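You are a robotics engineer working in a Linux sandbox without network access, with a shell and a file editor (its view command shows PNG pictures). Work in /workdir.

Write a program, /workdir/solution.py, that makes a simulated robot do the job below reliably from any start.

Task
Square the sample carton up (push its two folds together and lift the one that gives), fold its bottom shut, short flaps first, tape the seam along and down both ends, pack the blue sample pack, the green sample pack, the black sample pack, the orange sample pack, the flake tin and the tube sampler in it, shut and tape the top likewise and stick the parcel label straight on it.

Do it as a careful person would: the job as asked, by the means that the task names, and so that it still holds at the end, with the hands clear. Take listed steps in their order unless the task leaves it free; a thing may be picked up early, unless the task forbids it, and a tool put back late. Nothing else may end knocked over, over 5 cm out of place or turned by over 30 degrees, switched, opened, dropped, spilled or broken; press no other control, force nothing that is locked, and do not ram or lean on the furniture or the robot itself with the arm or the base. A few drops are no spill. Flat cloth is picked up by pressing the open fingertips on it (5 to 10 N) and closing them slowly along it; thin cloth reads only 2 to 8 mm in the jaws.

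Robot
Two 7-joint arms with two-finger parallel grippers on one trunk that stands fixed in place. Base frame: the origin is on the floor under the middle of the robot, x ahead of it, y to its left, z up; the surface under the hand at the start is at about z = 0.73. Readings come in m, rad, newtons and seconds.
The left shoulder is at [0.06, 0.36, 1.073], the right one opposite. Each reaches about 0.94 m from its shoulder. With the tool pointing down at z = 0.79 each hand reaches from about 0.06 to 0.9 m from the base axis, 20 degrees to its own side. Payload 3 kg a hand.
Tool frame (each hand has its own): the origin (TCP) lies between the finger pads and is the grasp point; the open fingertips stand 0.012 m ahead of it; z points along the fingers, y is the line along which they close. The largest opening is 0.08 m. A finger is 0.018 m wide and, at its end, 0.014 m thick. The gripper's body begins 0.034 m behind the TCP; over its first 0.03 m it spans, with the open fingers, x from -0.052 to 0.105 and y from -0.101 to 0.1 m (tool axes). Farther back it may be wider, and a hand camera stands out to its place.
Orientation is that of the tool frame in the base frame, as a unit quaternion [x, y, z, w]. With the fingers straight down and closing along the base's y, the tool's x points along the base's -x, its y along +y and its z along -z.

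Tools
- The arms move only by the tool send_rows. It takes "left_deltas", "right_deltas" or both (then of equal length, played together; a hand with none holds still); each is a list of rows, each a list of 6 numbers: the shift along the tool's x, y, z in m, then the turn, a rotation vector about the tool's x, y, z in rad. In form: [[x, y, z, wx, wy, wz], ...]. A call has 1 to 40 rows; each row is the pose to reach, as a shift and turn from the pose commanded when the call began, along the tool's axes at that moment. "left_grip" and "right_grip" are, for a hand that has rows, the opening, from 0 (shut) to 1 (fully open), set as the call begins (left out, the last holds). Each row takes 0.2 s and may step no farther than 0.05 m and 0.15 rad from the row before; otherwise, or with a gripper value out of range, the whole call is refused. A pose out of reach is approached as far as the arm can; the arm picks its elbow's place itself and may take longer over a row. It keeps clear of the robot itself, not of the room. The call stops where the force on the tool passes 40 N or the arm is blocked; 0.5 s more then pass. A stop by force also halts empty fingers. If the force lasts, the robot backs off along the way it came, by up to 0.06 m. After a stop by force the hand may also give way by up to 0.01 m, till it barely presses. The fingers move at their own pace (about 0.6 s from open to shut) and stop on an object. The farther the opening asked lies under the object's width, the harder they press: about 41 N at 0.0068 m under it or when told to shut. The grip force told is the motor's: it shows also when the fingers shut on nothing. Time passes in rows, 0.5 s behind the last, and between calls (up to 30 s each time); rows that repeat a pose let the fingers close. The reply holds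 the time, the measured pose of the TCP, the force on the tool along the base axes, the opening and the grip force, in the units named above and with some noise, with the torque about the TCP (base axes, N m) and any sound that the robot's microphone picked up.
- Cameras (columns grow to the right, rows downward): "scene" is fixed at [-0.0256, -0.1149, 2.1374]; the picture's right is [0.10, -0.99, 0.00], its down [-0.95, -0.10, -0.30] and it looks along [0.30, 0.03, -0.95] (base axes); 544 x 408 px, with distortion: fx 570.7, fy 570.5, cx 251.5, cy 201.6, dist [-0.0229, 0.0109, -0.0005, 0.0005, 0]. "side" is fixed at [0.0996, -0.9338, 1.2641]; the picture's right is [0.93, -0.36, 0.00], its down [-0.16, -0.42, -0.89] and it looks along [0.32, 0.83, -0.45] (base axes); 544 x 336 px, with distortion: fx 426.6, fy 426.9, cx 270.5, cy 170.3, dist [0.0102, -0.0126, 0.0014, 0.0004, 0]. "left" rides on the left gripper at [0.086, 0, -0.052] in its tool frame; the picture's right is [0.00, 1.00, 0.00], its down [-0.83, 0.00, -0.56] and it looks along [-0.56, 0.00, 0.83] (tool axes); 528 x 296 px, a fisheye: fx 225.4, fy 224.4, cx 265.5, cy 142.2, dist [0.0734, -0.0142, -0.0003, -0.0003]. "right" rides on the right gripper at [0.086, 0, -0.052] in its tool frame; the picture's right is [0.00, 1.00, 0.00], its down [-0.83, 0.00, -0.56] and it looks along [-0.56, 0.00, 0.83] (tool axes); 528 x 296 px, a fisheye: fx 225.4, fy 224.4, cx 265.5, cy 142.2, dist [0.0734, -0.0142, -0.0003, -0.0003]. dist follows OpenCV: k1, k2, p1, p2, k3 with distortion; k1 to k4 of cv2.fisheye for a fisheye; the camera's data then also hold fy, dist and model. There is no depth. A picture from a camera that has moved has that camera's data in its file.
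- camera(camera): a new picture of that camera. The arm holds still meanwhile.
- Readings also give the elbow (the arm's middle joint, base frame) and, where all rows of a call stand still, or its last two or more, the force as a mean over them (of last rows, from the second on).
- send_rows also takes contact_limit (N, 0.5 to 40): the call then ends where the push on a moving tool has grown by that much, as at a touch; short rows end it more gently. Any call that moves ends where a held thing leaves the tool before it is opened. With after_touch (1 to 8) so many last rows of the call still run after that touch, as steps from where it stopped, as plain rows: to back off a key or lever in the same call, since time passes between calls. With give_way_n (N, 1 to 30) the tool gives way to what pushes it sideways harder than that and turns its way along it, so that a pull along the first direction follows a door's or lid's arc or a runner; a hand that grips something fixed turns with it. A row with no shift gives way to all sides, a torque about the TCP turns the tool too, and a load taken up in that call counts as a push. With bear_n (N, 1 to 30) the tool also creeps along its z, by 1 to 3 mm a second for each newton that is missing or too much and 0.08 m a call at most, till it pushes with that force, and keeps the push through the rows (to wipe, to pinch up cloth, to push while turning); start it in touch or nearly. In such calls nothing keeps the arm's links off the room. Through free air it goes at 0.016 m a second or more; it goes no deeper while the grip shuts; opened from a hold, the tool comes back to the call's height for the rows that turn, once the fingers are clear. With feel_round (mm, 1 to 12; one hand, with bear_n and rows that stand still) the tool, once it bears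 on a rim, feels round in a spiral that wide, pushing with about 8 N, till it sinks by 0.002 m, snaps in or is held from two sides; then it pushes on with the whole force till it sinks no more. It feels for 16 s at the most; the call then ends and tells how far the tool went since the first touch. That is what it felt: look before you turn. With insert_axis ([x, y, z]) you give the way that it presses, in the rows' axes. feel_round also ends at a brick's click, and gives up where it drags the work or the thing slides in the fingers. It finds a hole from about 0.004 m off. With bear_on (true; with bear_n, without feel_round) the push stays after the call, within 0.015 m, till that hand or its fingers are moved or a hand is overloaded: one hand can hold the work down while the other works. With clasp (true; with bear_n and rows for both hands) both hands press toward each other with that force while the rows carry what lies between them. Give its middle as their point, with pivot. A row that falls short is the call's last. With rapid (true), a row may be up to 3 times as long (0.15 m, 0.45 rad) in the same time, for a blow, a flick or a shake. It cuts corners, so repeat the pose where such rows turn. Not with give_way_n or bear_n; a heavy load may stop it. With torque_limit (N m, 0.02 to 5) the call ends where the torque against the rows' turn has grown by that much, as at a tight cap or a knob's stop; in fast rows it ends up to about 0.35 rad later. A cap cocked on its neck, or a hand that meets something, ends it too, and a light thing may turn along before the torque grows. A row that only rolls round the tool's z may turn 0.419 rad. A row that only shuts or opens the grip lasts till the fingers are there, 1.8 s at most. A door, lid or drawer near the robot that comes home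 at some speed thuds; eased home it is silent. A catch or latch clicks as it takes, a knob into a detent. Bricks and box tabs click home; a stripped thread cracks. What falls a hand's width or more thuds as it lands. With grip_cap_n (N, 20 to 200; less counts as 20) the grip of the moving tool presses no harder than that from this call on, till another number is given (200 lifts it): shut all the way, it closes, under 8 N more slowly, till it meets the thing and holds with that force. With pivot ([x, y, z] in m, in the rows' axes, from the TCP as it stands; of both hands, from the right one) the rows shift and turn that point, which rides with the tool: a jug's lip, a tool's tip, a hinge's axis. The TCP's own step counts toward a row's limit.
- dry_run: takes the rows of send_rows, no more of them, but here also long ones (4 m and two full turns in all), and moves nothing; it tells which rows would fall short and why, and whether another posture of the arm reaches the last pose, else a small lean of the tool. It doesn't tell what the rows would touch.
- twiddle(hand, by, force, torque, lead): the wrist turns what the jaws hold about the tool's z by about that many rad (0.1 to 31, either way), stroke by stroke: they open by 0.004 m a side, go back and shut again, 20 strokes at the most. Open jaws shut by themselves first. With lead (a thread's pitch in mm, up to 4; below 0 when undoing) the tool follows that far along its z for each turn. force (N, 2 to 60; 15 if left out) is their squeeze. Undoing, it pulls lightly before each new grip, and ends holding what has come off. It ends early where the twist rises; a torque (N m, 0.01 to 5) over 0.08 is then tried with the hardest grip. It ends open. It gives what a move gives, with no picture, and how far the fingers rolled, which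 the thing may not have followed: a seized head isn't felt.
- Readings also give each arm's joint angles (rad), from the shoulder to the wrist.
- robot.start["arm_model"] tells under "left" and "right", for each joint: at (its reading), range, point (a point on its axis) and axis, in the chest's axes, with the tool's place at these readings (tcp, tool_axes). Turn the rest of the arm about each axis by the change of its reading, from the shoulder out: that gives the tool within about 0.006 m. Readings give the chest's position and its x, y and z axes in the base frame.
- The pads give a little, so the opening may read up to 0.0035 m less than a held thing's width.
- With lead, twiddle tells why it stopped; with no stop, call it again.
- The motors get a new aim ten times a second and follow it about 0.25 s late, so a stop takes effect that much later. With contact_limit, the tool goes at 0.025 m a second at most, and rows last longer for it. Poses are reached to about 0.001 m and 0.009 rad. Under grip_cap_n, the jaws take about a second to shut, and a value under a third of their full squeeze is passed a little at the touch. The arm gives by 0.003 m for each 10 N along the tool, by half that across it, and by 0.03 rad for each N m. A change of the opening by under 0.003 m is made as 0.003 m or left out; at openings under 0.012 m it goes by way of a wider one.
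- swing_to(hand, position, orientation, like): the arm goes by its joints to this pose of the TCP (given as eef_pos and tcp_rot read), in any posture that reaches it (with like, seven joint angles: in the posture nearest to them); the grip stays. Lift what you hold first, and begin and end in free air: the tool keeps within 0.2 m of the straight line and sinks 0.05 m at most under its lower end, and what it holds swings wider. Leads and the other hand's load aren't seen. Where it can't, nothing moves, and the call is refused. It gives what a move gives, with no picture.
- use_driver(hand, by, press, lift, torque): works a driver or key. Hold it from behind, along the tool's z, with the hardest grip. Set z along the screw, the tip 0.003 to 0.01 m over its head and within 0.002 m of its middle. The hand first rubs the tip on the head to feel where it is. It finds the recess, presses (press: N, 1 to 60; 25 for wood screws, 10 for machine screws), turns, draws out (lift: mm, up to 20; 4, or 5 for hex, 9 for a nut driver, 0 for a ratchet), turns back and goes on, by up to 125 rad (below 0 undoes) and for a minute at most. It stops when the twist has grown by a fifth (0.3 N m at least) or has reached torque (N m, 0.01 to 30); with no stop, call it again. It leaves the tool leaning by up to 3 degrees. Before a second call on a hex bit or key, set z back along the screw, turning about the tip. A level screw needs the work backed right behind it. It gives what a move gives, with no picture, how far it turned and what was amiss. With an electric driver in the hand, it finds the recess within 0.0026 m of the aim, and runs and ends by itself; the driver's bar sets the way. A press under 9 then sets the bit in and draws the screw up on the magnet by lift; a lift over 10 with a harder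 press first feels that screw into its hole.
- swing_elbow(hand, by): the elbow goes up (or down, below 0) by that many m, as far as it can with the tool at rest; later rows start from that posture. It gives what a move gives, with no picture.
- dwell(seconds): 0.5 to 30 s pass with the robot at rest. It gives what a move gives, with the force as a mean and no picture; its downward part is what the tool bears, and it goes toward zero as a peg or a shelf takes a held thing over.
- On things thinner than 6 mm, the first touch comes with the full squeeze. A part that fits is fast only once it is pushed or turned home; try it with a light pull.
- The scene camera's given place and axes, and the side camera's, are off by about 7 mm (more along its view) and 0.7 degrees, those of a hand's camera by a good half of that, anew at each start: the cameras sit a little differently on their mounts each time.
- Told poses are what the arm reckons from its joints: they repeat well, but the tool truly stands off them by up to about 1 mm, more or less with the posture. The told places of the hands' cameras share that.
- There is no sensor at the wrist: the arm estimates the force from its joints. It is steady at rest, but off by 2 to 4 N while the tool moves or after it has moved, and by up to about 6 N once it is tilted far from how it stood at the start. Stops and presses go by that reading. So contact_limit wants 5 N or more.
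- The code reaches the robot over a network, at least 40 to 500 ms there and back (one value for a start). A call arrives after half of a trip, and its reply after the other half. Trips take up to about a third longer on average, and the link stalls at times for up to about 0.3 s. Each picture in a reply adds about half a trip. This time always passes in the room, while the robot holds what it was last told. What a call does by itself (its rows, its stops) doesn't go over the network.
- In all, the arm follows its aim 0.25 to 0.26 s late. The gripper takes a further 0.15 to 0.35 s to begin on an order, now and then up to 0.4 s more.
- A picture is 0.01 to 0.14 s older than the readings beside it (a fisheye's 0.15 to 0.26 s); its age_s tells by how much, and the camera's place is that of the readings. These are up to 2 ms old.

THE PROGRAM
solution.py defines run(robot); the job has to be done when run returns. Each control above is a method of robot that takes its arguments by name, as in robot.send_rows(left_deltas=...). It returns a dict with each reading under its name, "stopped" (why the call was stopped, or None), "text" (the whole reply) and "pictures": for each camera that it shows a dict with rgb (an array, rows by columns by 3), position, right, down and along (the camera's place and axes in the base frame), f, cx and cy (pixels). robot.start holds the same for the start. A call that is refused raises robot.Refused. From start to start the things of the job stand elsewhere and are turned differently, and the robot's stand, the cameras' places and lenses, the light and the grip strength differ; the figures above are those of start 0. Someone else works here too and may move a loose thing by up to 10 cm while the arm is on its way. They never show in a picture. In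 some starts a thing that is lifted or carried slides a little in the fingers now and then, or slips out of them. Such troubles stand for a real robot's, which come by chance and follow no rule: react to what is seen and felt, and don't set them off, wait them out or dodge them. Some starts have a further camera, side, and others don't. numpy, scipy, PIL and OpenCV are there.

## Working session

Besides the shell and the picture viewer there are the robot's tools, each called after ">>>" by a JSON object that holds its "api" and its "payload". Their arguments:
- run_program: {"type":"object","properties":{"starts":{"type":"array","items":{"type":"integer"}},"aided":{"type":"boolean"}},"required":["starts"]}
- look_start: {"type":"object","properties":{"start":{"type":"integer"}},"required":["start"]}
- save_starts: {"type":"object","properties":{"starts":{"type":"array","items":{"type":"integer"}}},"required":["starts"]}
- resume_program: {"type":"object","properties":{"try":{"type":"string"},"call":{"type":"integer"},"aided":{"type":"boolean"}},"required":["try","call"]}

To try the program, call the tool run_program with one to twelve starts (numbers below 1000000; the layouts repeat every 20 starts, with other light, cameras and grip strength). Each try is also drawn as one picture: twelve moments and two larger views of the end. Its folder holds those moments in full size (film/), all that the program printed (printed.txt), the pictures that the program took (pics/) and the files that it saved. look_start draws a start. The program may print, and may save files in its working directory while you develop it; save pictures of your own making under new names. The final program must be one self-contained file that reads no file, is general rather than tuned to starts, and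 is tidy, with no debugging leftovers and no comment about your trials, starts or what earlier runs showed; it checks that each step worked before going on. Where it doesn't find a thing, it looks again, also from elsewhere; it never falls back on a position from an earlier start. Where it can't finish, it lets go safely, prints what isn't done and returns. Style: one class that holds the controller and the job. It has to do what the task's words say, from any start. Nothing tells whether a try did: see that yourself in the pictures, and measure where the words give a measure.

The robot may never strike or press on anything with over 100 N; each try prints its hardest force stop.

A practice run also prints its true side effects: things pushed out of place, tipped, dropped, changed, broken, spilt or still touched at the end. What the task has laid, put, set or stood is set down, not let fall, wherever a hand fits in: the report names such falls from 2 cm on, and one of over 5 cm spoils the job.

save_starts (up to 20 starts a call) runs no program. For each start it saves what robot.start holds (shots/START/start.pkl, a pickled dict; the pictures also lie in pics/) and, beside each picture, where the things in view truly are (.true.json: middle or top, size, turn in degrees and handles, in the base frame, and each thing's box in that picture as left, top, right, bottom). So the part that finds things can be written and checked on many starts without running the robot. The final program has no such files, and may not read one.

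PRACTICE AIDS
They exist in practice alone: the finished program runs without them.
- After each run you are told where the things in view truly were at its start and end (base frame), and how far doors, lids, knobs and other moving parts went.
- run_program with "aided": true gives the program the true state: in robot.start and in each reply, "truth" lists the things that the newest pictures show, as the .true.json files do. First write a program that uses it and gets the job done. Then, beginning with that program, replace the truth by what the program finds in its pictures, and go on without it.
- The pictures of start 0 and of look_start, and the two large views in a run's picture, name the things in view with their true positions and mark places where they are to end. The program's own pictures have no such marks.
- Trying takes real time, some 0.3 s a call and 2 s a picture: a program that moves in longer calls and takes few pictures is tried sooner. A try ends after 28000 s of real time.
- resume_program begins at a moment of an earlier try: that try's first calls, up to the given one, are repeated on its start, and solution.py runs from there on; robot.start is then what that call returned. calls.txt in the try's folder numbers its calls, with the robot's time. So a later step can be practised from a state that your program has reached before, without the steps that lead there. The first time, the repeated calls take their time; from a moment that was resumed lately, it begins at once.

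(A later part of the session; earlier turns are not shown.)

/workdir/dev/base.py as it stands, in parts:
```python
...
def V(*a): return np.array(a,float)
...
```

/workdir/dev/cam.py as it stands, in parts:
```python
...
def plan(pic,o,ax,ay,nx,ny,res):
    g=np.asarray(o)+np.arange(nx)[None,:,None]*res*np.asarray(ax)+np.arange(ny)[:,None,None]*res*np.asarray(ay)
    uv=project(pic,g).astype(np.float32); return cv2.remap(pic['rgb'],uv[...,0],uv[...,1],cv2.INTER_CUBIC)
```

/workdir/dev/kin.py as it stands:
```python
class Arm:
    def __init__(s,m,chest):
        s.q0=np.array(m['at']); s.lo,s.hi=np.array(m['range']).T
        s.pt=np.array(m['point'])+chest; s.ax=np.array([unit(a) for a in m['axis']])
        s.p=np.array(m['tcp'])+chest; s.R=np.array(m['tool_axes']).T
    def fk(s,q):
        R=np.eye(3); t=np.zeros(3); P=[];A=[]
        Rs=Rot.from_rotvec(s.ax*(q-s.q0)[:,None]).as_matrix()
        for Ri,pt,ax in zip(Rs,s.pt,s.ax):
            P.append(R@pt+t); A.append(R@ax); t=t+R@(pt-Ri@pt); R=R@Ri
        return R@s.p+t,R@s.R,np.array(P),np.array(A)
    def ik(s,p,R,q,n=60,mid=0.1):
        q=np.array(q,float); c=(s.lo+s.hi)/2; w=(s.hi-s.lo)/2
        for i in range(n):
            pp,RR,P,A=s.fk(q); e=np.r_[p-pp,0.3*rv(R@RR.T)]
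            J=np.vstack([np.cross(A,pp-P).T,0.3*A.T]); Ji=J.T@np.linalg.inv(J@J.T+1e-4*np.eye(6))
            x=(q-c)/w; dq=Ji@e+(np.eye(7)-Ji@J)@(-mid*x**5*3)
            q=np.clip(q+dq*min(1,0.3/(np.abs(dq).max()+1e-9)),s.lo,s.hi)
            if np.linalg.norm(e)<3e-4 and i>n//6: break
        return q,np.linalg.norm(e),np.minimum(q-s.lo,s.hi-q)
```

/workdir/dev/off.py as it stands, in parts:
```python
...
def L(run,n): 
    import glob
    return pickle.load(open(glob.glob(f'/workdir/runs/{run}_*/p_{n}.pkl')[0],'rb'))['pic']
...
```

```bash
cd /workdir/dev; python3 - <<'E'
exec(open('off.py').read())
ims=[]
for n,y in (('a',0.12),('b',0.08)):
    p=L('010',n); res=0.0004
    im=plan(p,V(0.42-0.14,y,1.02+0.24),X,-Z,700,680,res)[...,::-1].copy()
    for i in range(-14,15,2):
        cv2.putText(im,str(i),(int((0.14+i/100)/res)-6,12),0,0.4,(0,255,255),1)
        for j in range(-2,24,2):
            cv2.circle(im,(int((0.14+i/100)/res),int((0.24-j/100)/res)),1,(0,0,255),-1); cv2.putText(im,str(j),(0,int((0.24-j/100)/res)+4),0,0.4,(0,255,255),1)
    ims.append(im)
cv2.imwrite('../v/a.png',np.hstack(ims))
E
```

```text
(no output)
```

View /workdir/v/a.png

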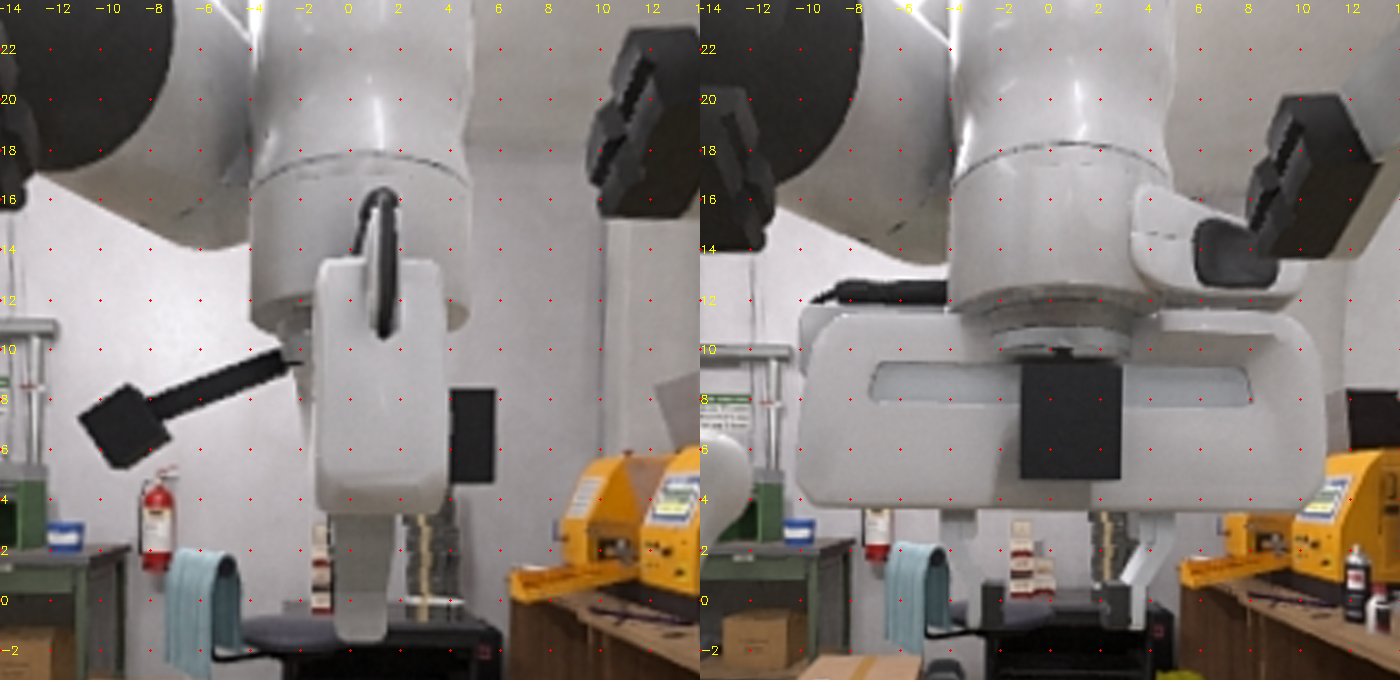

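```bash
cd /workdir; ls -la . dev runs | head -100; cat dev/base.py
```

```text
.:
total 48
drwxr-xr-x  9 agent agent 4096 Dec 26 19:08 .
drwxr-xr-x 22 root  root  4096 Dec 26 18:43 ..
drwxr-xr-x  2 agent agent 4096 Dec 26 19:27 __pycache__
drwxr-xr-x  2 agent agent 4096 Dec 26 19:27 dev
drwxr-xr-x  2 agent agent 4096 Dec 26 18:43 pics
drwxr-xr-x 11 agent agent 4096 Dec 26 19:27 runs
drwxr-xr-x 22 agent agent 4096 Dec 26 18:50 shots
-rw-r--r--  1 agent agent 5216 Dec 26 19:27 solution.py
drwxr-xr-x  3 agent agent 4096 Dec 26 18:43 start0
drwxr-xr-x  2 agent agent 4096 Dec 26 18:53 v

dev:
total 72
drwxr-xr-x 2 agent agent 4096 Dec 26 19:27 .
drwxr-xr-x 9 agent agent 4096 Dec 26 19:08 ..
-rw-r--r-- 1 agent agent 4907 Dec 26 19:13 base.py
-rw-r--r-- 1 agent agent 1310 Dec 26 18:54 cam.py
-rw-r--r-- 1 agent agent 1385 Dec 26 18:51 e1.py
-rw-r--r-- 1 agent agent 1255 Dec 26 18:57 e2.py
-rw-r--r-- 1 agent agent  609 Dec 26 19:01 e3.py
-rw-r--r-- 1 agent agent 1259 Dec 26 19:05 e4.py
-rw-r--r-- 1 agent agent 2071 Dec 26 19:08 e5.py
-rw-r--r-- 1 agent agent  836 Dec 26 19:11 e6.py
-rw-r--r-- 1 agent agent 1768 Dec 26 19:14 e7.py
-rw-r--r-- 1 agent agent 1186 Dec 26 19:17 e8.py
-rw-r--r-- 1 agent agent  309 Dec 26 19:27 e9.py
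-rw-r--r-- 1 agent agent 1084 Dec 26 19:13 kin.py
-rwxr-xr-x 1 agent agent  101 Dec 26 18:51 mk.sh
-rw-r--r-- 1 agent agent  589 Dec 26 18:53 mont.py
-rw-r--r-- 1 agent agent 1319 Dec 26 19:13 off.py

runs:
total 44
drwxr-xr-x 11 agent agent 4096 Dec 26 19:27 .
drwxr-xr-x  9 agent agent 4096 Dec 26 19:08 ..
drwxr-xr-x  4 agent agent 4096 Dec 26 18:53 002_start0
drwxr-xr-x  4 agent agent 4096 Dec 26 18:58 003_start6
drwxr-xr-x  4 agent agent 4096 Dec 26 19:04 004_start6
drwxr-xr-x  4 agent agent 4096 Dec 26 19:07 005_start6
drwxr-xr-x  4 agent agent 4096 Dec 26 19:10 006_start6
drwxr-xr-x  4 agent agent 4096 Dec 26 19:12 007_start0
drwxr-xr-x  4 agent agent 4096 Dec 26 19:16 008_start0
drwxr-xr-x  4 agent agent 4096 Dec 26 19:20 009_start0
drwxr-xr-x  4 agent agent 4096 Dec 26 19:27 010_start9
import numpy as np, cv2, json, pickle, time
from scipy.spatial.transform import Rotation as Rot
np.set_printoptions(precision=4, suppress=True, linewidth=200)
X,Y,Z=np.eye(3)
def V(*a): return np.array(a,float)
def unit(v):
    v=np.asarray(v,float); return v/np.linalg.norm(v)
def rot(axis,deg): return Rot.from_rotvec(unit(axis)*np.radians(deg)).as_matrix()
def rv(R): return Rot.from_matrix(R).as_rotvec()
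def frame(z,x=None,y=None):
    z=unit(z)
    if x is not None:
        x=np.asarray(x,float); x=unit(x-z*(x@z)); y=np.cross(z,x)
    else:
        y=np.asarray(y,float); y=unit(y-z*(y@z)); x=np.cross(y,z)
    return np.column_stack([x,y,z])
DOWN=frame(-Z,x=-X)
CAM_P=V(0.086,0,-0.052); CAM_R=np.column_stack([[0,1,0],[-0.828,0,-0.5607],[-0.5607,0,0.828]])
class B:
    def __init__(s,robot):
        s.r=robot; s.last=robot.start; s.cmd={}; s.n=0; s.truth={}
        for h in('left','right'): s.sync(h)
        s.take(robot.start)
    def take(s,o):
        s.last={**s.last,**o}
        odd=[l for l in o.get('text','').split('\n') if l and not l.startswith(('t:','left_','right_','chest','taken','right joints','left joints','truth'))]
        if odd: print('   !',' / '.join(odd)[:260])
        for t in (o.get('truth') or []):
            if isinstance(t,dict): s.truth[t['name']]=t
        return o
    def pose(s,h): return np.array(s.last[h+'_eef_pos']),Rot.from_quat(s.last[h+'_tcp_rot']).as_matrix()
    def force(s,h): return np.array(s.last[h+'_ft_force'])
    def sync(s,h): s.cmd[h]=s.pose(h)
    def path(s,h,way,step,turn):
        p,R=s.cmd[h]; out=[]
        for p1,R1 in way:
            p1=p if p1 is None else np.asarray(p1,float); R1=R if R1 is None else R1
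            w=rv(R.T@R1); n=max(1,int(np.ceil(max(np.linalg.norm(p1-p)/step,np.linalg.norm(w)/turn)-1e-9)))
            out+=[(p+(p1-p)*k/n,R@Rot.from_rotvec(w*k/n).as_matrix()) for k in range(1,n+1)]
            p,R=p1,R1
        return out
    def play(s,paths,grips={},**kw):
        n=max(len(p) for p in paths.values())
        paths={h:p+[p[-1]]*(n-len(p)) for h,p in paths.items()}
        for i in range(0,n,40):
            a=dict(kw)
            for h,P in paths.items():
                p0,R0=s.cmd[h]
                a[h+'_deltas']=[[*map(float,R0.T@(p-p0)),*map(float,rv(R0.T@R))] for p,R in P[i:i+40]]
                if grips.get(h) is not None: a[h+'_grip']=float(grips[h])
            o=s.take(s.r.send_rows(**a))
            if o['stopped'] or 'bear_n' in kw or 'give_way_n' in kw:
                for h in paths: s.sync(h)
                if o['stopped']:
                    return o
            else:
                for h,P in paths.items(): s.cmd[h]=P[i:i+40][-1]
        return o
    def go(s,h,p=None,R=None,grip=None,step=0.04,turn=0.13,hold=0,**kw):
        P=s.path(h,[(p,R)],step,turn); return s.play({h:P+[P[-1]]*hold},{h:grip},**kw)
    def way(s,h,way,grip=None,step=0.04,turn=0.13,hold=0,**kw):
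        P=s.path(h,way,step,turn); return s.play({h:P+[P[-1]]*hold},{h:grip},**kw)
    def both(s,wl,wr,gl=None,gr=None,step=0.04,turn=0.13,hold=0,**kw):
        P={'left':s.path('left',wl,step,turn),'right':s.path('right',wr,step,turn)}
        n=max(map(len,P.values()))+hold
        return s.play({h:p+[p[-1]]*(n-len(p)) for h,p in P.items()},{'left':gl,'right':gr},**kw)
    def grip(s,h,g,n=4,**kw): return s.play({h:[s.cmd[h]]*n},{h:g},**kw)
    def swing(s,h,p,R,**kw):
        o=s.take(s.r.swing_to(hand=h,position=[float(v) for v in p],orientation=[float(v) for v in Rot.from_matrix(R).as_quat()],**kw)); s.sync(h); return o
    def campose(s,eye,target,down):
        z=unit(np.subtract(target,eye)); C=frame(z,y=down); R=C@CAM_R.T
        u,_,vt=np.linalg.svd(R); R=u@vt
        return np.asarray(eye)-R@CAM_P,R
    def pic(s,c,name=None):
        o=s.take(s.r.camera(camera=c)); p=o['pictures'][c]; s.n+=1
        pickle.dump({'pic':p,'read':{k:v for k,v in s.last.items() if k not in('pictures','text')}},open(f'p_{name or s.n}.pkl','wb'))
        cv2.imwrite(f'p_{name or s.n}.png',p['rgb'][...,::-1]); return p
    def rep(s,tag,hs=('left','right')):
        print(tag,'t=%.1f'%s.last['t'],*[f"| {h[0]} p{s.pose(h)[0]} err{(s.pose(h)[0]-s.cmd[h][0])*1000} {np.degrees(np.linalg.norm(rv(s.pose(h)[1].T@s.cmd[h][1]))):.1f}d F{s.force(h)} o{s.last[h+'_opening']:.4f}" for h in hs])
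    def tr(s,*keys):
        print('  TR',[(n.replace('sample carton','c'),t.get('now',None) if 'now' in t else (t.get('centre',t.get('top')),t.get('yaw'),t.get('tilt'))) for n,t in s.truth.items() if any(k in n for k in keys)])
    def T(s,name):
        for t in s.last.get('truth') or []:
            if t['name']==name or t['name']=='sample carton '+name: return t
    def ang(s):
        return ' '.join('%s=%.0f'%(''.join(w[0] if w!='bottom' and w!='back' else w[:2] for w in t['name'].split()[2:]),t['now']) for t in sorted(s.last.get('truth') or [],key=lambda t:t['name']) if 'now' in t)
```

```bash
cd /workdir/dev; cat cam.py kin.py off.py mk.sh mont.py; for f in e3.py e4.py e5.py e7.py; do echo "#### $f"; cat $f; done
```

```text
def project(pic,P):
    P=np.asarray(P,float)-pic['position']
    x,y,z=P@pic['right'],P@pic['down'],P@pic['along']
    k=pic.get('dist',np.zeros(5))
    if pic.get('model')=='fisheye':
        r=np.hypot(x,y)+1e-12; t=np.arctan2(r,z); t2=t*t
        s=t*(1+t2*(k[0]+t2*(k[1]+t2*(k[2]+t2*k[3]))))/r; u,v=x*s,y*s
    else:
        a,b=x/z,y/z; r2=a*a+b*b; s=1+r2*(k[0]+r2*(k[1]+r2*k[4]))
        u=a*s+2*k[2]*a*b+k[3]*(r2+2*a*a); v=b*s+k[2]*(r2+2*b*b)+2*k[3]*a*b
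    return np.stack([pic['cx']+pic['f']*u,pic['cy']+pic.get('fy',pic['f'])*v],-1)
def ray(pic,uv):
    K=np.array([[pic['f'],0,pic['cx']],[0,pic.get('fy',pic['f']),pic['cy']],[0,0,1]]); uv=np.asarray(uv,float).reshape(-1,1,2)
    n=(cv2.fisheye.undistortPoints(uv,K,np.array(pic['dist'],float)) if pic.get('model')=='fisheye' else cv2.undistortPoints(uv,K,np.array(pic['dist'],float)))[:,0]
    d=n[:,:1]*pic['right']+n[:,1:]*pic['down']+pic['along']; return d/np.linalg.norm(d,axis=1,keepdims=True)
def onz(pic,uv,z):
    d=ray(pic,uv); return pic['position']+d*((z-pic['position'][2])/d[:,2:])
def plan(pic,o,ax,ay,nx,ny,res):
    g=np.asarray(o)+np.arange(nx)[None,:,None]*res*np.asarray(ax)+np.arange(ny)[:,None,None]*res*np.asarray(ay)
    uv=project(pic,g).astype(np.float32); return cv2.remap(pic['rgb'],uv[...,0],uv[...,1],cv2.INTER_CUBIC)
class Arm:
    def __init__(s,m,chest):
        s.q0=np.array(m['at']); s.lo,s.hi=np.array(m['range']).T
        s.pt=np.array(m['point'])+chest; s.ax=np.array([unit(a) for a in m['axis']])
        s.p=np.array(m['tcp'])+chest; s.R=np.array(m['tool_axes']).T
    def fk(s,q):
        R=np.eye(3); t=np.zeros(3); P=[];A=[]
        Rs=Rot.from_rotvec(s.ax*(q-s.q0)[:,None]).as_matrix()
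        for Ri,pt,ax in zip(Rs,s.pt,s.ax):
            P.append(R@pt+t); A.append(R@ax); t=t+R@(pt-Ri@pt); R=R@Ri
        return R@s.p+t,R@s.R,np.array(P),np.array(A)
    def ik(s,p,R,q,n=60,mid=0.1):
        q=np.array(q,float); c=(s.lo+s.hi)/2; w=(s.hi-s.lo)/2
        for i in range(n):
            pp,RR,P,A=s.fk(q); e=np.r_[p-pp,0.3*rv(R@RR.T)]
            J=np.vstack([np.cross(A,pp-P).T,0.3*A.T]); Ji=J.T@np.linalg.inv(J@J.T+1e-4*np.eye(6))
            x=(q-c)/w; dq=Ji@e+(np.eye(7)-Ji@J)@(-mid*x**5*3)
            q=np.clip(q+dq*min(1,0.3/(np.abs(dq).max()+1e-9)),s.lo,s.hi)
            if np.linalg.norm(e)<3e-4 and i>n//6: break
        return q,np.linalg.norm(e),np.minimum(q-s.lo,s.hi-q)
exec(open('/workdir/dev/base.py').read()); exec(open('/workdir/dev/cam.py').read())
def L(run,n): 
    import glob
    return pickle.load(open(glob.glob(f'/workdir/runs/{run}_*/p_{n}.pkl')[0],'rb'))['pic']
def topview(pic,x0,x1,y0,y1,z,res=0.0005,g=0.02):
    # image right = +x, image up = +y
    im=plan(pic,V(x0,y1,z),X,-Y,int((x1-x0)/res),int((y1-y0)/res),res)[...,::-1].copy()
    for x in np.arange(np.ceil(x0/g)*g,x1,g):
        u=int(round((x-x0)/res)); cv2.line(im,(u,0),(u,im.shape[0]),(255,255,0),1) if 0 else None; cv2.putText(im,'%.2f'%x,(u-14,10),0,0.35,(0,255,255),1)
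        for y in np.arange(np.ceil(y0/g)*g,y1,g):
            v=int(round((y1-y)/res)); cv2.circle(im,(u,v),1,(255,255,0),-1); cv2.putText(im,'%.2f'%y,(0,v+4),0,0.35,(0,255,255),1)
    return im
exec(open('/workdir/dev/kin.py').read())
S0=pickle.load(open('/workdir/shots/0/start.pkl','rb'))
ARM={h:Arm(S0['arm_model'][h],np.array(S0['chest position'])) for h in('left','right')}
def track(h,poses,q=None,sub=6):
    A=ARM[h]; q=A.q0.copy() if q is None else q; p,R=A.fk(q)[:2]; out=[]
    for p1,R1 in poses:
        w=rv(R.T@R1); worst=0
        for k in range(1,sub+1):
            q,e,m=A.ik(p+(p1-p)*k/sub,R@Rot.from_rotvec(w*k/sub).as_matrix(),q,n=25); worst=max(worst,e)
        out.append((q,worst,m)); p,R=p1,R1
    return out
#!/bin/bash
cd /workdir/dev; cat base.py "$@" > ../solution.py; python3 -m py_compile ../solution.py
import sys,cv2,numpy as np
# mont.py out cols scale files...
out,cols,sc=sys.argv[1],int(sys.argv[2]),float(sys.argv[3])
ims=[cv2.imread(f) for f in sys.argv[4:]]
ims=[cv2.resize(i,None,fx=sc,fy=sc,interpolation=cv2.INTER_CUBIC if sc>1 else cv2.INTER_AREA) for i in ims]
h=max(i.shape[0] for i in ims); w=max(i.shape[1] for i in ims)
W=np.zeros((h*((len(ims)+cols-1)//cols),w*cols,3),np.uint8)
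for k,i in enumerate(ims):
    cv2.putText(i,sys.argv[4+k].split('/')[-1][:-4],(4,14),0,0.5,(0,255,255),1)
    W[k//cols*h:k//cols*h+i.shape[0],k%cols*w:k%cols*w+i.shape[1]]=i
cv2.imwrite(out,W)
#### e3.py
def run(robot):
    b=B(robot)
    b.pic('side'); b.tr('wall','carton')
    b.go('left',b.cmd['left'][0]+V(0,0.02,0.01),step=0.005,hold=3); b.tr('left wall')
    b.go('left',b.cmd['left'][0]+V(0,0.05,0.08),step=0.02,hold=3); b.tr('left wall'); b.rep('a')
    for k in range(6):
        b.go('right',b.cmd['right'][0]+V(0,-0.012,0),step=0.004,hold=3); b.rep('b',['right']); b.tr('left wall')
    b.go('right',b.cmd['right'][0]+V(0,-0.05,0.1))
    for k in range(3):
        b.take(robot.dwell(seconds=10)); b.tr('left wall')
    b.pic('side','s1'); print([t for t in b.last['truth'] if 'carton' in t['name']])
#### e4.py
def run(robot):
    b=B(robot)
    b.pic('side')
    b.go('left',b.cmd['left'][0]+V(0,0.02,0.01),step=0.005,hold=3)
    b.go('left',b.cmd['left'][0]+V(0,0.03,0.03),step=0.02)
    b.go('left',b.cmd['left'][0]+V(0,0.25,0.15),step=0.03)
    def th(): return b.truth['sample carton left wall']['now']
    c=b.truth['sample carton']; a=np.radians(c['yaw']); u=V(np.cos(a),np.sin(a),0)
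    t0=np.radians(th()); p0=b.cmd['right'][0]
    def arc(d,ex=0):
        t=np.radians(d); return p0+0.16*(u*(np.cos(t)-np.cos(t0))+Z*(np.sin(t)-np.sin(t0)))-Z*ex
    for d in (110,115,120,125,130,135,140,145,150):
        b.go('right',arc(d,0.002),step=0.005,hold=2); b.rep(f'th{d}',['right']); print('   ',th(),b.truth['sample carton']['centre'])
    b.pic('side','s1')
    for d in (145,140,130,120,110):
        b.go('right',arc(d,0.0),step=0.005,hold=2); b.rep(f'th{d}',['right']); print('   ',th(),b.truth['sample carton']['centre'])
    for k in range(4):
        b.go('right',b.cmd['right'][0]+V(0,-0.015,0.012),step=0.005,hold=3); b.rep('b',['right']); print('   ',th(),b.truth['sample carton']['centre'])
    b.go('right',b.cmd['right'][0]+V(0,-0.05,0.1))
    b.take(robot.dwell(seconds=3)); print('   ',th(),b.truth['sample carton']['centre'])
    b.pic('side','s2')
#### e5.py
def run(robot):
    b=B(robot)
    g=b.truth['red tape gun']; a=np.radians(g['yaw']); ex=V(np.cos(a),np.sin(a),0); ey=np.cross(Z,ex); H=V(*g['handles'][0])
    G0=np.column_stack([ex,ey,Z])
    for k,d in enumerate((0.0,0.12,0.22)):
        p,R=b.campose(H+ex*d+Z*0.19,H+ex*d,ex); b.go('right',p,R,hold=2); b.pic('right',f'g{k}')
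    R=frame(-Z,x=-ex); p=H+ex*0.04
    b.go('right',p+Z*0.08,R,grip=0.6); b.go('right',p,R,step=0.015,hold=3); b.rep('at',['right']); print(b.last['right_moment'])
    b.grip('right',0,n=7); b.rep('shut',['right']); print(b.last['right_grip_force'],b.last['right_moment']); b.pic('right','h0')
    b.go('right',p+Z*0.1,R,step=0.01,hold=4); b.rep('up',['right']); print(b.last['right_moment']); b.pic('right','h1'); print(b.T('red tape gun'))
    Rg=G0.T@R; ROL=V(0.232,-0.033,0); PG=V(0.04,0,0)
    def gun(rol,pitch):
        G=rot(Y,pitch)@np.column_stack([X,Z,-Y]); return rol+G@(PG-ROL),G@Rg
    b.go('right',p+Z*0.22,R)
    b.go('right',*gun(V(0.56,-0.15,0.86),45),step=0.03,turn=0.1,hold=4); b.rep('up45',['right']); print(b.last['right_moment'],b.last['right_joint angles']); b.pic('right','h2'); print(b.T('red tape gun'))
    # left hand holds the carton and watches
    RL=rot(X,-10)@frame(-Z,x=Y)
    b.go('left',V(0.47,0.0,0.80),RL); b.go('left',V(0.47,0.0,0.757),RL,step=0.01,hold=1)
    b.go('left',hold=10,bear_n=10,bear_on=True); b.rep('bear'); b.pic('left','l0')
    b.pic('side','s0')
    rol=V(0.56,-0.15,0.76)
    b.go('right',*gun(rol,45),step=0.01,hold=3); b.rep('near',['right']); f0=b.force('right')
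    for k in range(14):
        rol=rol-Z*0.0015; b.go('right',*gun(rol,45),hold=3); f=b.force('right')-f0; print(rol,f,b.last['right_moment'],b.last['right_opening'])
        if f[2]>4: break
    b.pic('side','s1')
    for k in range(8):
        rol=rol-X*0.015; b.go('right',*gun(rol,45),step=0.004,hold=3); f=b.force('right')-f0; print(rol,f,b.last['right_moment'],b.last['right_opening'],b.last['text'].split('\n')[-1][:80])
    b.pic('side','s2'); b.pic('left','l2'); b.pic('right','h3'); print(b.last['truth'])
#### e7.py
def run(robot):
    b=B(robot)
    b.go('right',V(0.35,-0.5,1.1)); b.pic('side'); 
    g=b.truth['red tape gun']; print(g); a=np.radians(g['yaw']); ex=V(np.cos(a),np.sin(a),0); ey=np.cross(Z,ex); H=V(*g['handles'][0])
    G0=np.column_stack([ex,ey,Z]); PG=V(0.044,0,-0.002)
    R=frame(-Z,x=-ex); p=H+G0@PG
    b.go('right',p+Z*0.07,R,grip=0.6); b.go('right',p,R,step=0.015,hold=3)
    b.grip('right',0,n=7)
    b.way('right',[(p+Z*0.07,R),(p+V(0.15,0.03,0.25),R)],step=0.02,hold=2); b.rep('up',['right'])
    Rg=G0.T@R; ROL=V(0.232,-0.033,0); f=unit(V(1,1,0)); n=np.cross(Z,f)
    def gun(rol,pitch):
        G=rot(Z,45)@rot(Y,pitch)@np.column_stack([X,Z,-Y]); return rol+G@(PG-ROL),G@Rg
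    rol=V(0.47,-0.05,0.78)
    RL=rot(f,8)@frame(-Z,x=n); pl=V(0.34,0.02,0.757)
    b.go('left',pl+Z*0.05,RL); b.go('left',pl,RL,step=0.01,hold=1)
    b.go('left',hold=10,bear_n=12,bear_on=True); b.rep('bear',['left'])
    b.go('right',*gun(rol+Z*0.1,55),step=0.03,turn=0.1,hold=2); b.rep('up45',['right']); print(b.last['right_joint angles'])
    b.go('right',*gun(rol,55),step=0.02,hold=1)
    rol[2]=0.765
    b.go('right',*gun(rol,55),step=0.005,hold=3); f0=b.force('right'); m0=V(*b.last['right_moment'])
    b.pic('side','s0'); b.pic('left','l0')
    def show(): print(rol,'F',(b.force('right')-f0)@np.column_stack([f,n,Z]),'M %.2f'%((b.last['right_moment']-m0)@n),b.last['right_opening'])
    for k in range(14):
        rol=rol-Z*0.002; b.go('right',*gun(rol,55),hold=3); show()
        if (b.force('right')-f0)[2]>4: break
    b.pic('left','l1')
    for k in range(6):
        rol=rol-f*0.02; b.go('right',*gun(rol,55),step=0.004,hold=3); show()
    b.pic('side','s2'); b.pic('left','l2'); b.pic('right','h3'); print([t for t in b.last['truth'] if 'tape' in t['name']])
```

```bash
cd /workdir; cat dev/e2.py; cat shots/10/pics/*scene.true.json | python3 -c "
import json,sys
d=json.load(sys.stdin)
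for t in (d if isinstance(d,list) else d.values()): print(t)
" | cut -c1-330; ls shots/10/pics; ls v; python3 -c "
import pickle,numpy as np
for k in range(20):
    import json,glob
    T={}
    for f in glob.glob(f'/workdir/shots/{k}/pics/*.true.json'):
        d=json.load(open(f))
        for t in (d if isinstance(d,list) else d['things']): T[t['name']]=t
    c=T['sample carton']; g=T.get('red tape gun',{})
    print(k,c['centre'],c['yaw'],g.get('centre'),g.get('yaw'))
"
```

```text
def run(robot):
    b=B(robot)
    c=b.truth['sample carton']; a=np.radians(c['yaw']); u=V(np.cos(a),np.sin(a),0); v=np.cross(Z,u); o=V(*c['centre'][:2],0.73)
    print(u,v)
    RL=frame(-Z,x=-u); RR=rot(v,-10)@frame(-Z,x=u); print(RR)
    tipL=o-u*(0.115+0.016); tipR=o+u*(0.275+0.017)-v*0.02
    def T(tip,R): return tip-R[:,2]*0.012
    b.both([(T(tipL+Z*0.15,RL),RL)],[(T(tipR+Z*0.15,RR),RR)],gl=0.8,gr=0.4)
    b.both([(T(tipL+Z*0.03,RL),RL)],[(T(tipR+Z*0.03,RR),RR)],hold=2); b.rep('above')
    b.go('left',T(tipL-Z*0.005,RL),contact_limit=6); b.rep('Ltouch')
    b.go('left',b.pose('left')[0]+Z*0.002,hold=2); b.rep('Lup')
    b.go('right',T(tipR+Z*0.004,RR),contact_limit=6,hold=2); b.rep('Rdown')
    b.pic('right','r0'); b.pic('left','l0')
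    for k in range(12):
        b.go('right',b.cmd['right'][0]-u*0.002,hold=2); b.rep(f'push{k}'); b.tr('wall')
        if b.force('right')@u>12: break
    b.pic('side','s0'); b.pic('right','r1')
    p0=b.cmd['right'][0]
    for th in (3,6,10,15,22,30,45,60,75,90):
        t=np.radians(th); R=rot(v,-10)@frame(-Z,x=u)
        b.go('right',p0+0.16*(u*(np.cos(t)-1)+Z*np.sin(t)),step=0.008,hold=2); b.rep(f'th{th}'); b.tr('wall')
        if th in(15,45,90): b.pic('side',f's{th}'); b.pic('right',f'r{th}')
0.0
[{'name': 'sample carton', 'centre': [0.502, 0.091, 0.732], 'size': [0.23, 0.101, 0.004], 'yaw': -89.0, 'tilt': 0, 'foot_top_z': [0.73, 0.733]}, {'name': 'sample pack', 'centre': [0.361, 0.289, 0.752], 'size': [0.056, 0.103, 0.023], 'yaw': 3.0, 'tilt': 0, 'foot_top_z': [0.741, 0.764], 'box': [301, 251, 344, 297]}, {'name': 'samp
000_left.json
000_left.png
000_left.true.json
000_right.json
000_right.png
000_right.true.json
000_scene.json
000_scene.png
000_scene.true.json
000_side.json
000_side.png
000_side.true.json
a.png
all0.png
all1.png
b.png
scene.png
side.png
0 [0.381, 0.001, 0.732] -91.0 None None
1 [0.449, 0.003, 0.732] -93.0 None None
2 [0.38, 0.0, 0.732] -90.0 [0.388, -0.342, 0.759] 3.0
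3 [0.492, 0.034, 0.732] -91.0 [0.495, -0.306, 0.759] 2.0
4 [0.516, -0.125, 0.732] 178.0 None None
5 [0.396, -0.05, 0.732] -84.0 None None
6 [0.462, -0.043, 0.732] -86.0 [0.509, -0.404, 0.759] -8.0
7 [0.489, 0.108, 0.732] -92.0 None None
8 [0.394, -0.003, 0.732] -78.0 None None
9 [0.627, 0.044, 0.732] -91.0 [0.673, -0.291, 0.759] -6.0
10 [0.502, 0.091, 0.732] -89.0 None None
11 [0.441, 0.098, 0.732] -83.0 None None
12 [0.507, 0.053, 0.732] -103.0 [0.456, -0.29, 0.759] -6.0
13 [0.479, 0.118, 0.732] -85.0 None None
14 [0.43, 0.05, 0.732] -90.0 None None
15 [0.494, 0.11, 0.732] -89.0 [0.504, -0.238, 0.759] -4.0
16 [0.538, 0.045, 0.732] -84.0 None None
17 [0.611, 0.047, 0.732] -71.0 [0.698, -0.286, 0.759] 0.0
18 [0.58, 0.1, 0.732] -90.0 [0.6, -0.252, 0.759] 3.0
19 [0.524, 0.113, 0.732] -86.0 None None
```

View /workdir/start0/pics/000_scene.png

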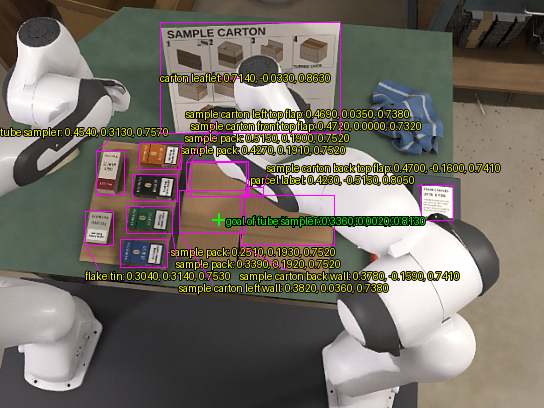

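```bash
cd /workdir; ls runs/005_start6 runs/010_start9 runs/003_start6; cat runs/003_start6/calls.txt | head -60; python3 - <<'E'
import json
d=json.load(open('/workdir/shots/10/pics/000_scene.true.json'))
for t in d['things']: print(t)
E
```

```text
runs/003_start6:
calls.txt
film
film.png
p_l0.pkl
p_l0.png
p_r0.pkl
p_r0.png
p_r1.pkl
p_r1.png
p_r15.pkl
p_r15.png
p_r45.pkl
p_r45.png
p_r90.pkl
p_r90.png
p_s0.pkl
p_s0.png
p_s15.pkl
p_s15.png
p_s45.pkl
p_s45.png
p_s90.pkl
p_s90.png
pics
printed.txt
solution.py

runs/005_start6:
calls.txt
film
film.png
p_1.pkl
p_1.png
p_s1.pkl
p_s1.png
p_s2.pkl
p_s2.png
pics
printed.txt
solution.py

runs/010_start9:
calls.txt
film
film.png
p_a.pkl
p_a.png
p_b.pkl
p_b.png
pics
printed.txt
solution.py
1 3.2 s send_rows
2 4.8 s send_rows
3 6.9 s send_rows
4 8.1 s send_rows
5 10.1 s send_rows
6 10.2 s camera
7 10.3 s camera
8 11.5 s send_rows
9 12.7 s send_rows
10 13.9 s send_rows
11 15.1 s send_rows
12 16.2 s send_rows
13 17.4 s send_rows
14 18.6 s send_rows
15 19.8 s send_rows
16 20.9 s send_rows
17 22.1 s send_rows
18 23.3 s send_rows
19 23.4 s camera
20 23.5 s camera
21 24.9 s send_rows
22 26.3 s send_rows
23 27.7 s send_rows
24 29.1 s send_rows
25 29.1 s camera
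26 29.3 s camera
27 30.9 s send_rows
28 32.5 s send_rows
29 34.7 s send_rows
30 34.8 s camera
31 34.9 s camera
32 37.1 s send_rows
33 39.3 s send_rows
34 41.1 s send_rows
35 41.2 s camera
36 41.3 s camera
{'name': 'sample carton', 'centre': [0.502, 0.091, 0.732], 'size': [0.23, 0.101, 0.004], 'yaw': -89.0, 'tilt': 0, 'foot_top_z': [0.73, 0.733]}
{'name': 'sample pack', 'centre': [0.361, 0.289, 0.752], 'size': [0.056, 0.103, 0.023], 'yaw': 3.0, 'tilt': 0, 'foot_top_z': [0.741, 0.764], 'box': [301, 251, 344, 297]}
{'name': 'sample carton inside', 'top': [0.457, 0.091, 0.813], 'size': [0.218, 0.148], 'yaw': -89.0}
{'name': 'sample pack', 'centre': [0.449, 0.294, 0.752], 'size': [0.056, 0.103, 0.023], 'yaw': 3.0, 'tilt': 0, 'foot_top_z': [0.741, 0.764], 'box': [273, 272, 317, 320]}
{'name': 'sample pack', 'centre': [0.537, 0.299, 0.752], 'size': [0.056, 0.103, 0.023], 'yaw': 3.0, 'tilt': 0, 'foot_top_z': [0.741, 0.764], 'box': [246, 294, 289, 342]}
{'name': 'sample pack', 'centre': [0.625, 0.303, 0.752], 'size': [0.056, 0.103, 0.023], 'yaw': 3.0, 'tilt': 0, 'foot_top_z': [0.741, 0.764], 'box': [218, 316, 261, 366]}
{'name': 'flake tin', 'centre': [0.407, 0.413, 0.753], 'size': [0.056, 0.08, 0.024], 'yaw': -87.0, 'tilt': 0, 'foot_top_z': [0.741, 0.765], 'box': [318, 306, 348, 345]}
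{'name': 'tube sampler', 'centre': [0.556, 0.422, 0.757], 'size': [0.045, 0.106, 0.033], 'yaw': -87.0, 'tilt': 0, 'foot_top_z': [0.741, 0.774], 'box': [268, 342, 314, 387]}
{'name': 'parcel label', 'centre': [0.545, -0.42, 0.805], 'size': [0.076, 0.114, 0.0], 'yaw': -91.0, 'tilt': 0, 'foot_top_z': [0.804, 0.806], 'box': [75, 61, 128, 109]}
{'name': 'sample carton back wall', 'centre': [0.503, -0.068, 0.741], 'moves': 'turns', 'axis': [-1.0, -0.01, 0.0], 'pivot': [0.504, -0.183, 0.739], 'now': 178.0, 'shut_open': [90.0, 0.0], 'box': [192, 159, 237, 229]}
{'name': 'sample carton back top flap', 'centre': [0.595, -0.068, 0.741], 'handles': [[0.627, -0.067, 0.741]], 'moves': 'turns', 'axis': [-0.01, 1.0, 0.0], 'pivot': [0.554, -0.068, 0.741], 'now': 0.0, 'shut_open': [90.0, 0.0], 'box': [140, 200, 200, 256]}
{'name': 'sample board', 'centre': [0.49, 0.348, 0.735], 'size': [0.22, 0.33, 0.011], 'yaw': -87.0, 'tilt': 0, 'foot_top_z': [0.73, 0.741], 'box': [216, 248, 371, 400]}
{'name': 'sample carton back bottom flap', 'centre': [0.412, -0.069, 0.741], 'handles': [[0.38, -0.107, 0.741]], 'moves': 'turns', 'axis': [0.01, -1.0, 0.0], 'pivot': [0.453, -0.069, 0.741], 'now': 0.0, 'shut_open': [90.0, 0.0], 'box': [198, 160, 262, 215]}
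{'name': 'sample carton right top flap', 'centre': [0.591, -0.103, 0.735], 'handles': [[0.623, -0.103, 0.735]], 'moves': 'turns', 'axis': [0.01, -1.0, 0.03], 'pivot': [0.55, -0.103, 0.735], 'now': -0.0, 'shut_open': [90.0, 0.0]}
{'name': 'sample carton left wall', 'centre': [0.502, 0.127, 0.738], 'moves': 'turns', 'axis': [-1.0, -0.01, 0.0], 'pivot': [0.502, 0.047, 0.739], 'now': 2.0, 'shut_open': [90.0, 0.0], 'box': [212, 217, 273, 290]}
{'name': 'sample carton front top flap', 'centre': [0.593, 0.092, 0.732], 'handles': [[0.626, 0.092, 0.732]], 'moves': 'turns', 'axis': [0.01, -1.0, 0.0], 'pivot': [0.553, 0.092, 0.732], 'now': 0.0, 'shut_open': [90.0, 0.0], 'box': [179, 242, 216, 308]}
```

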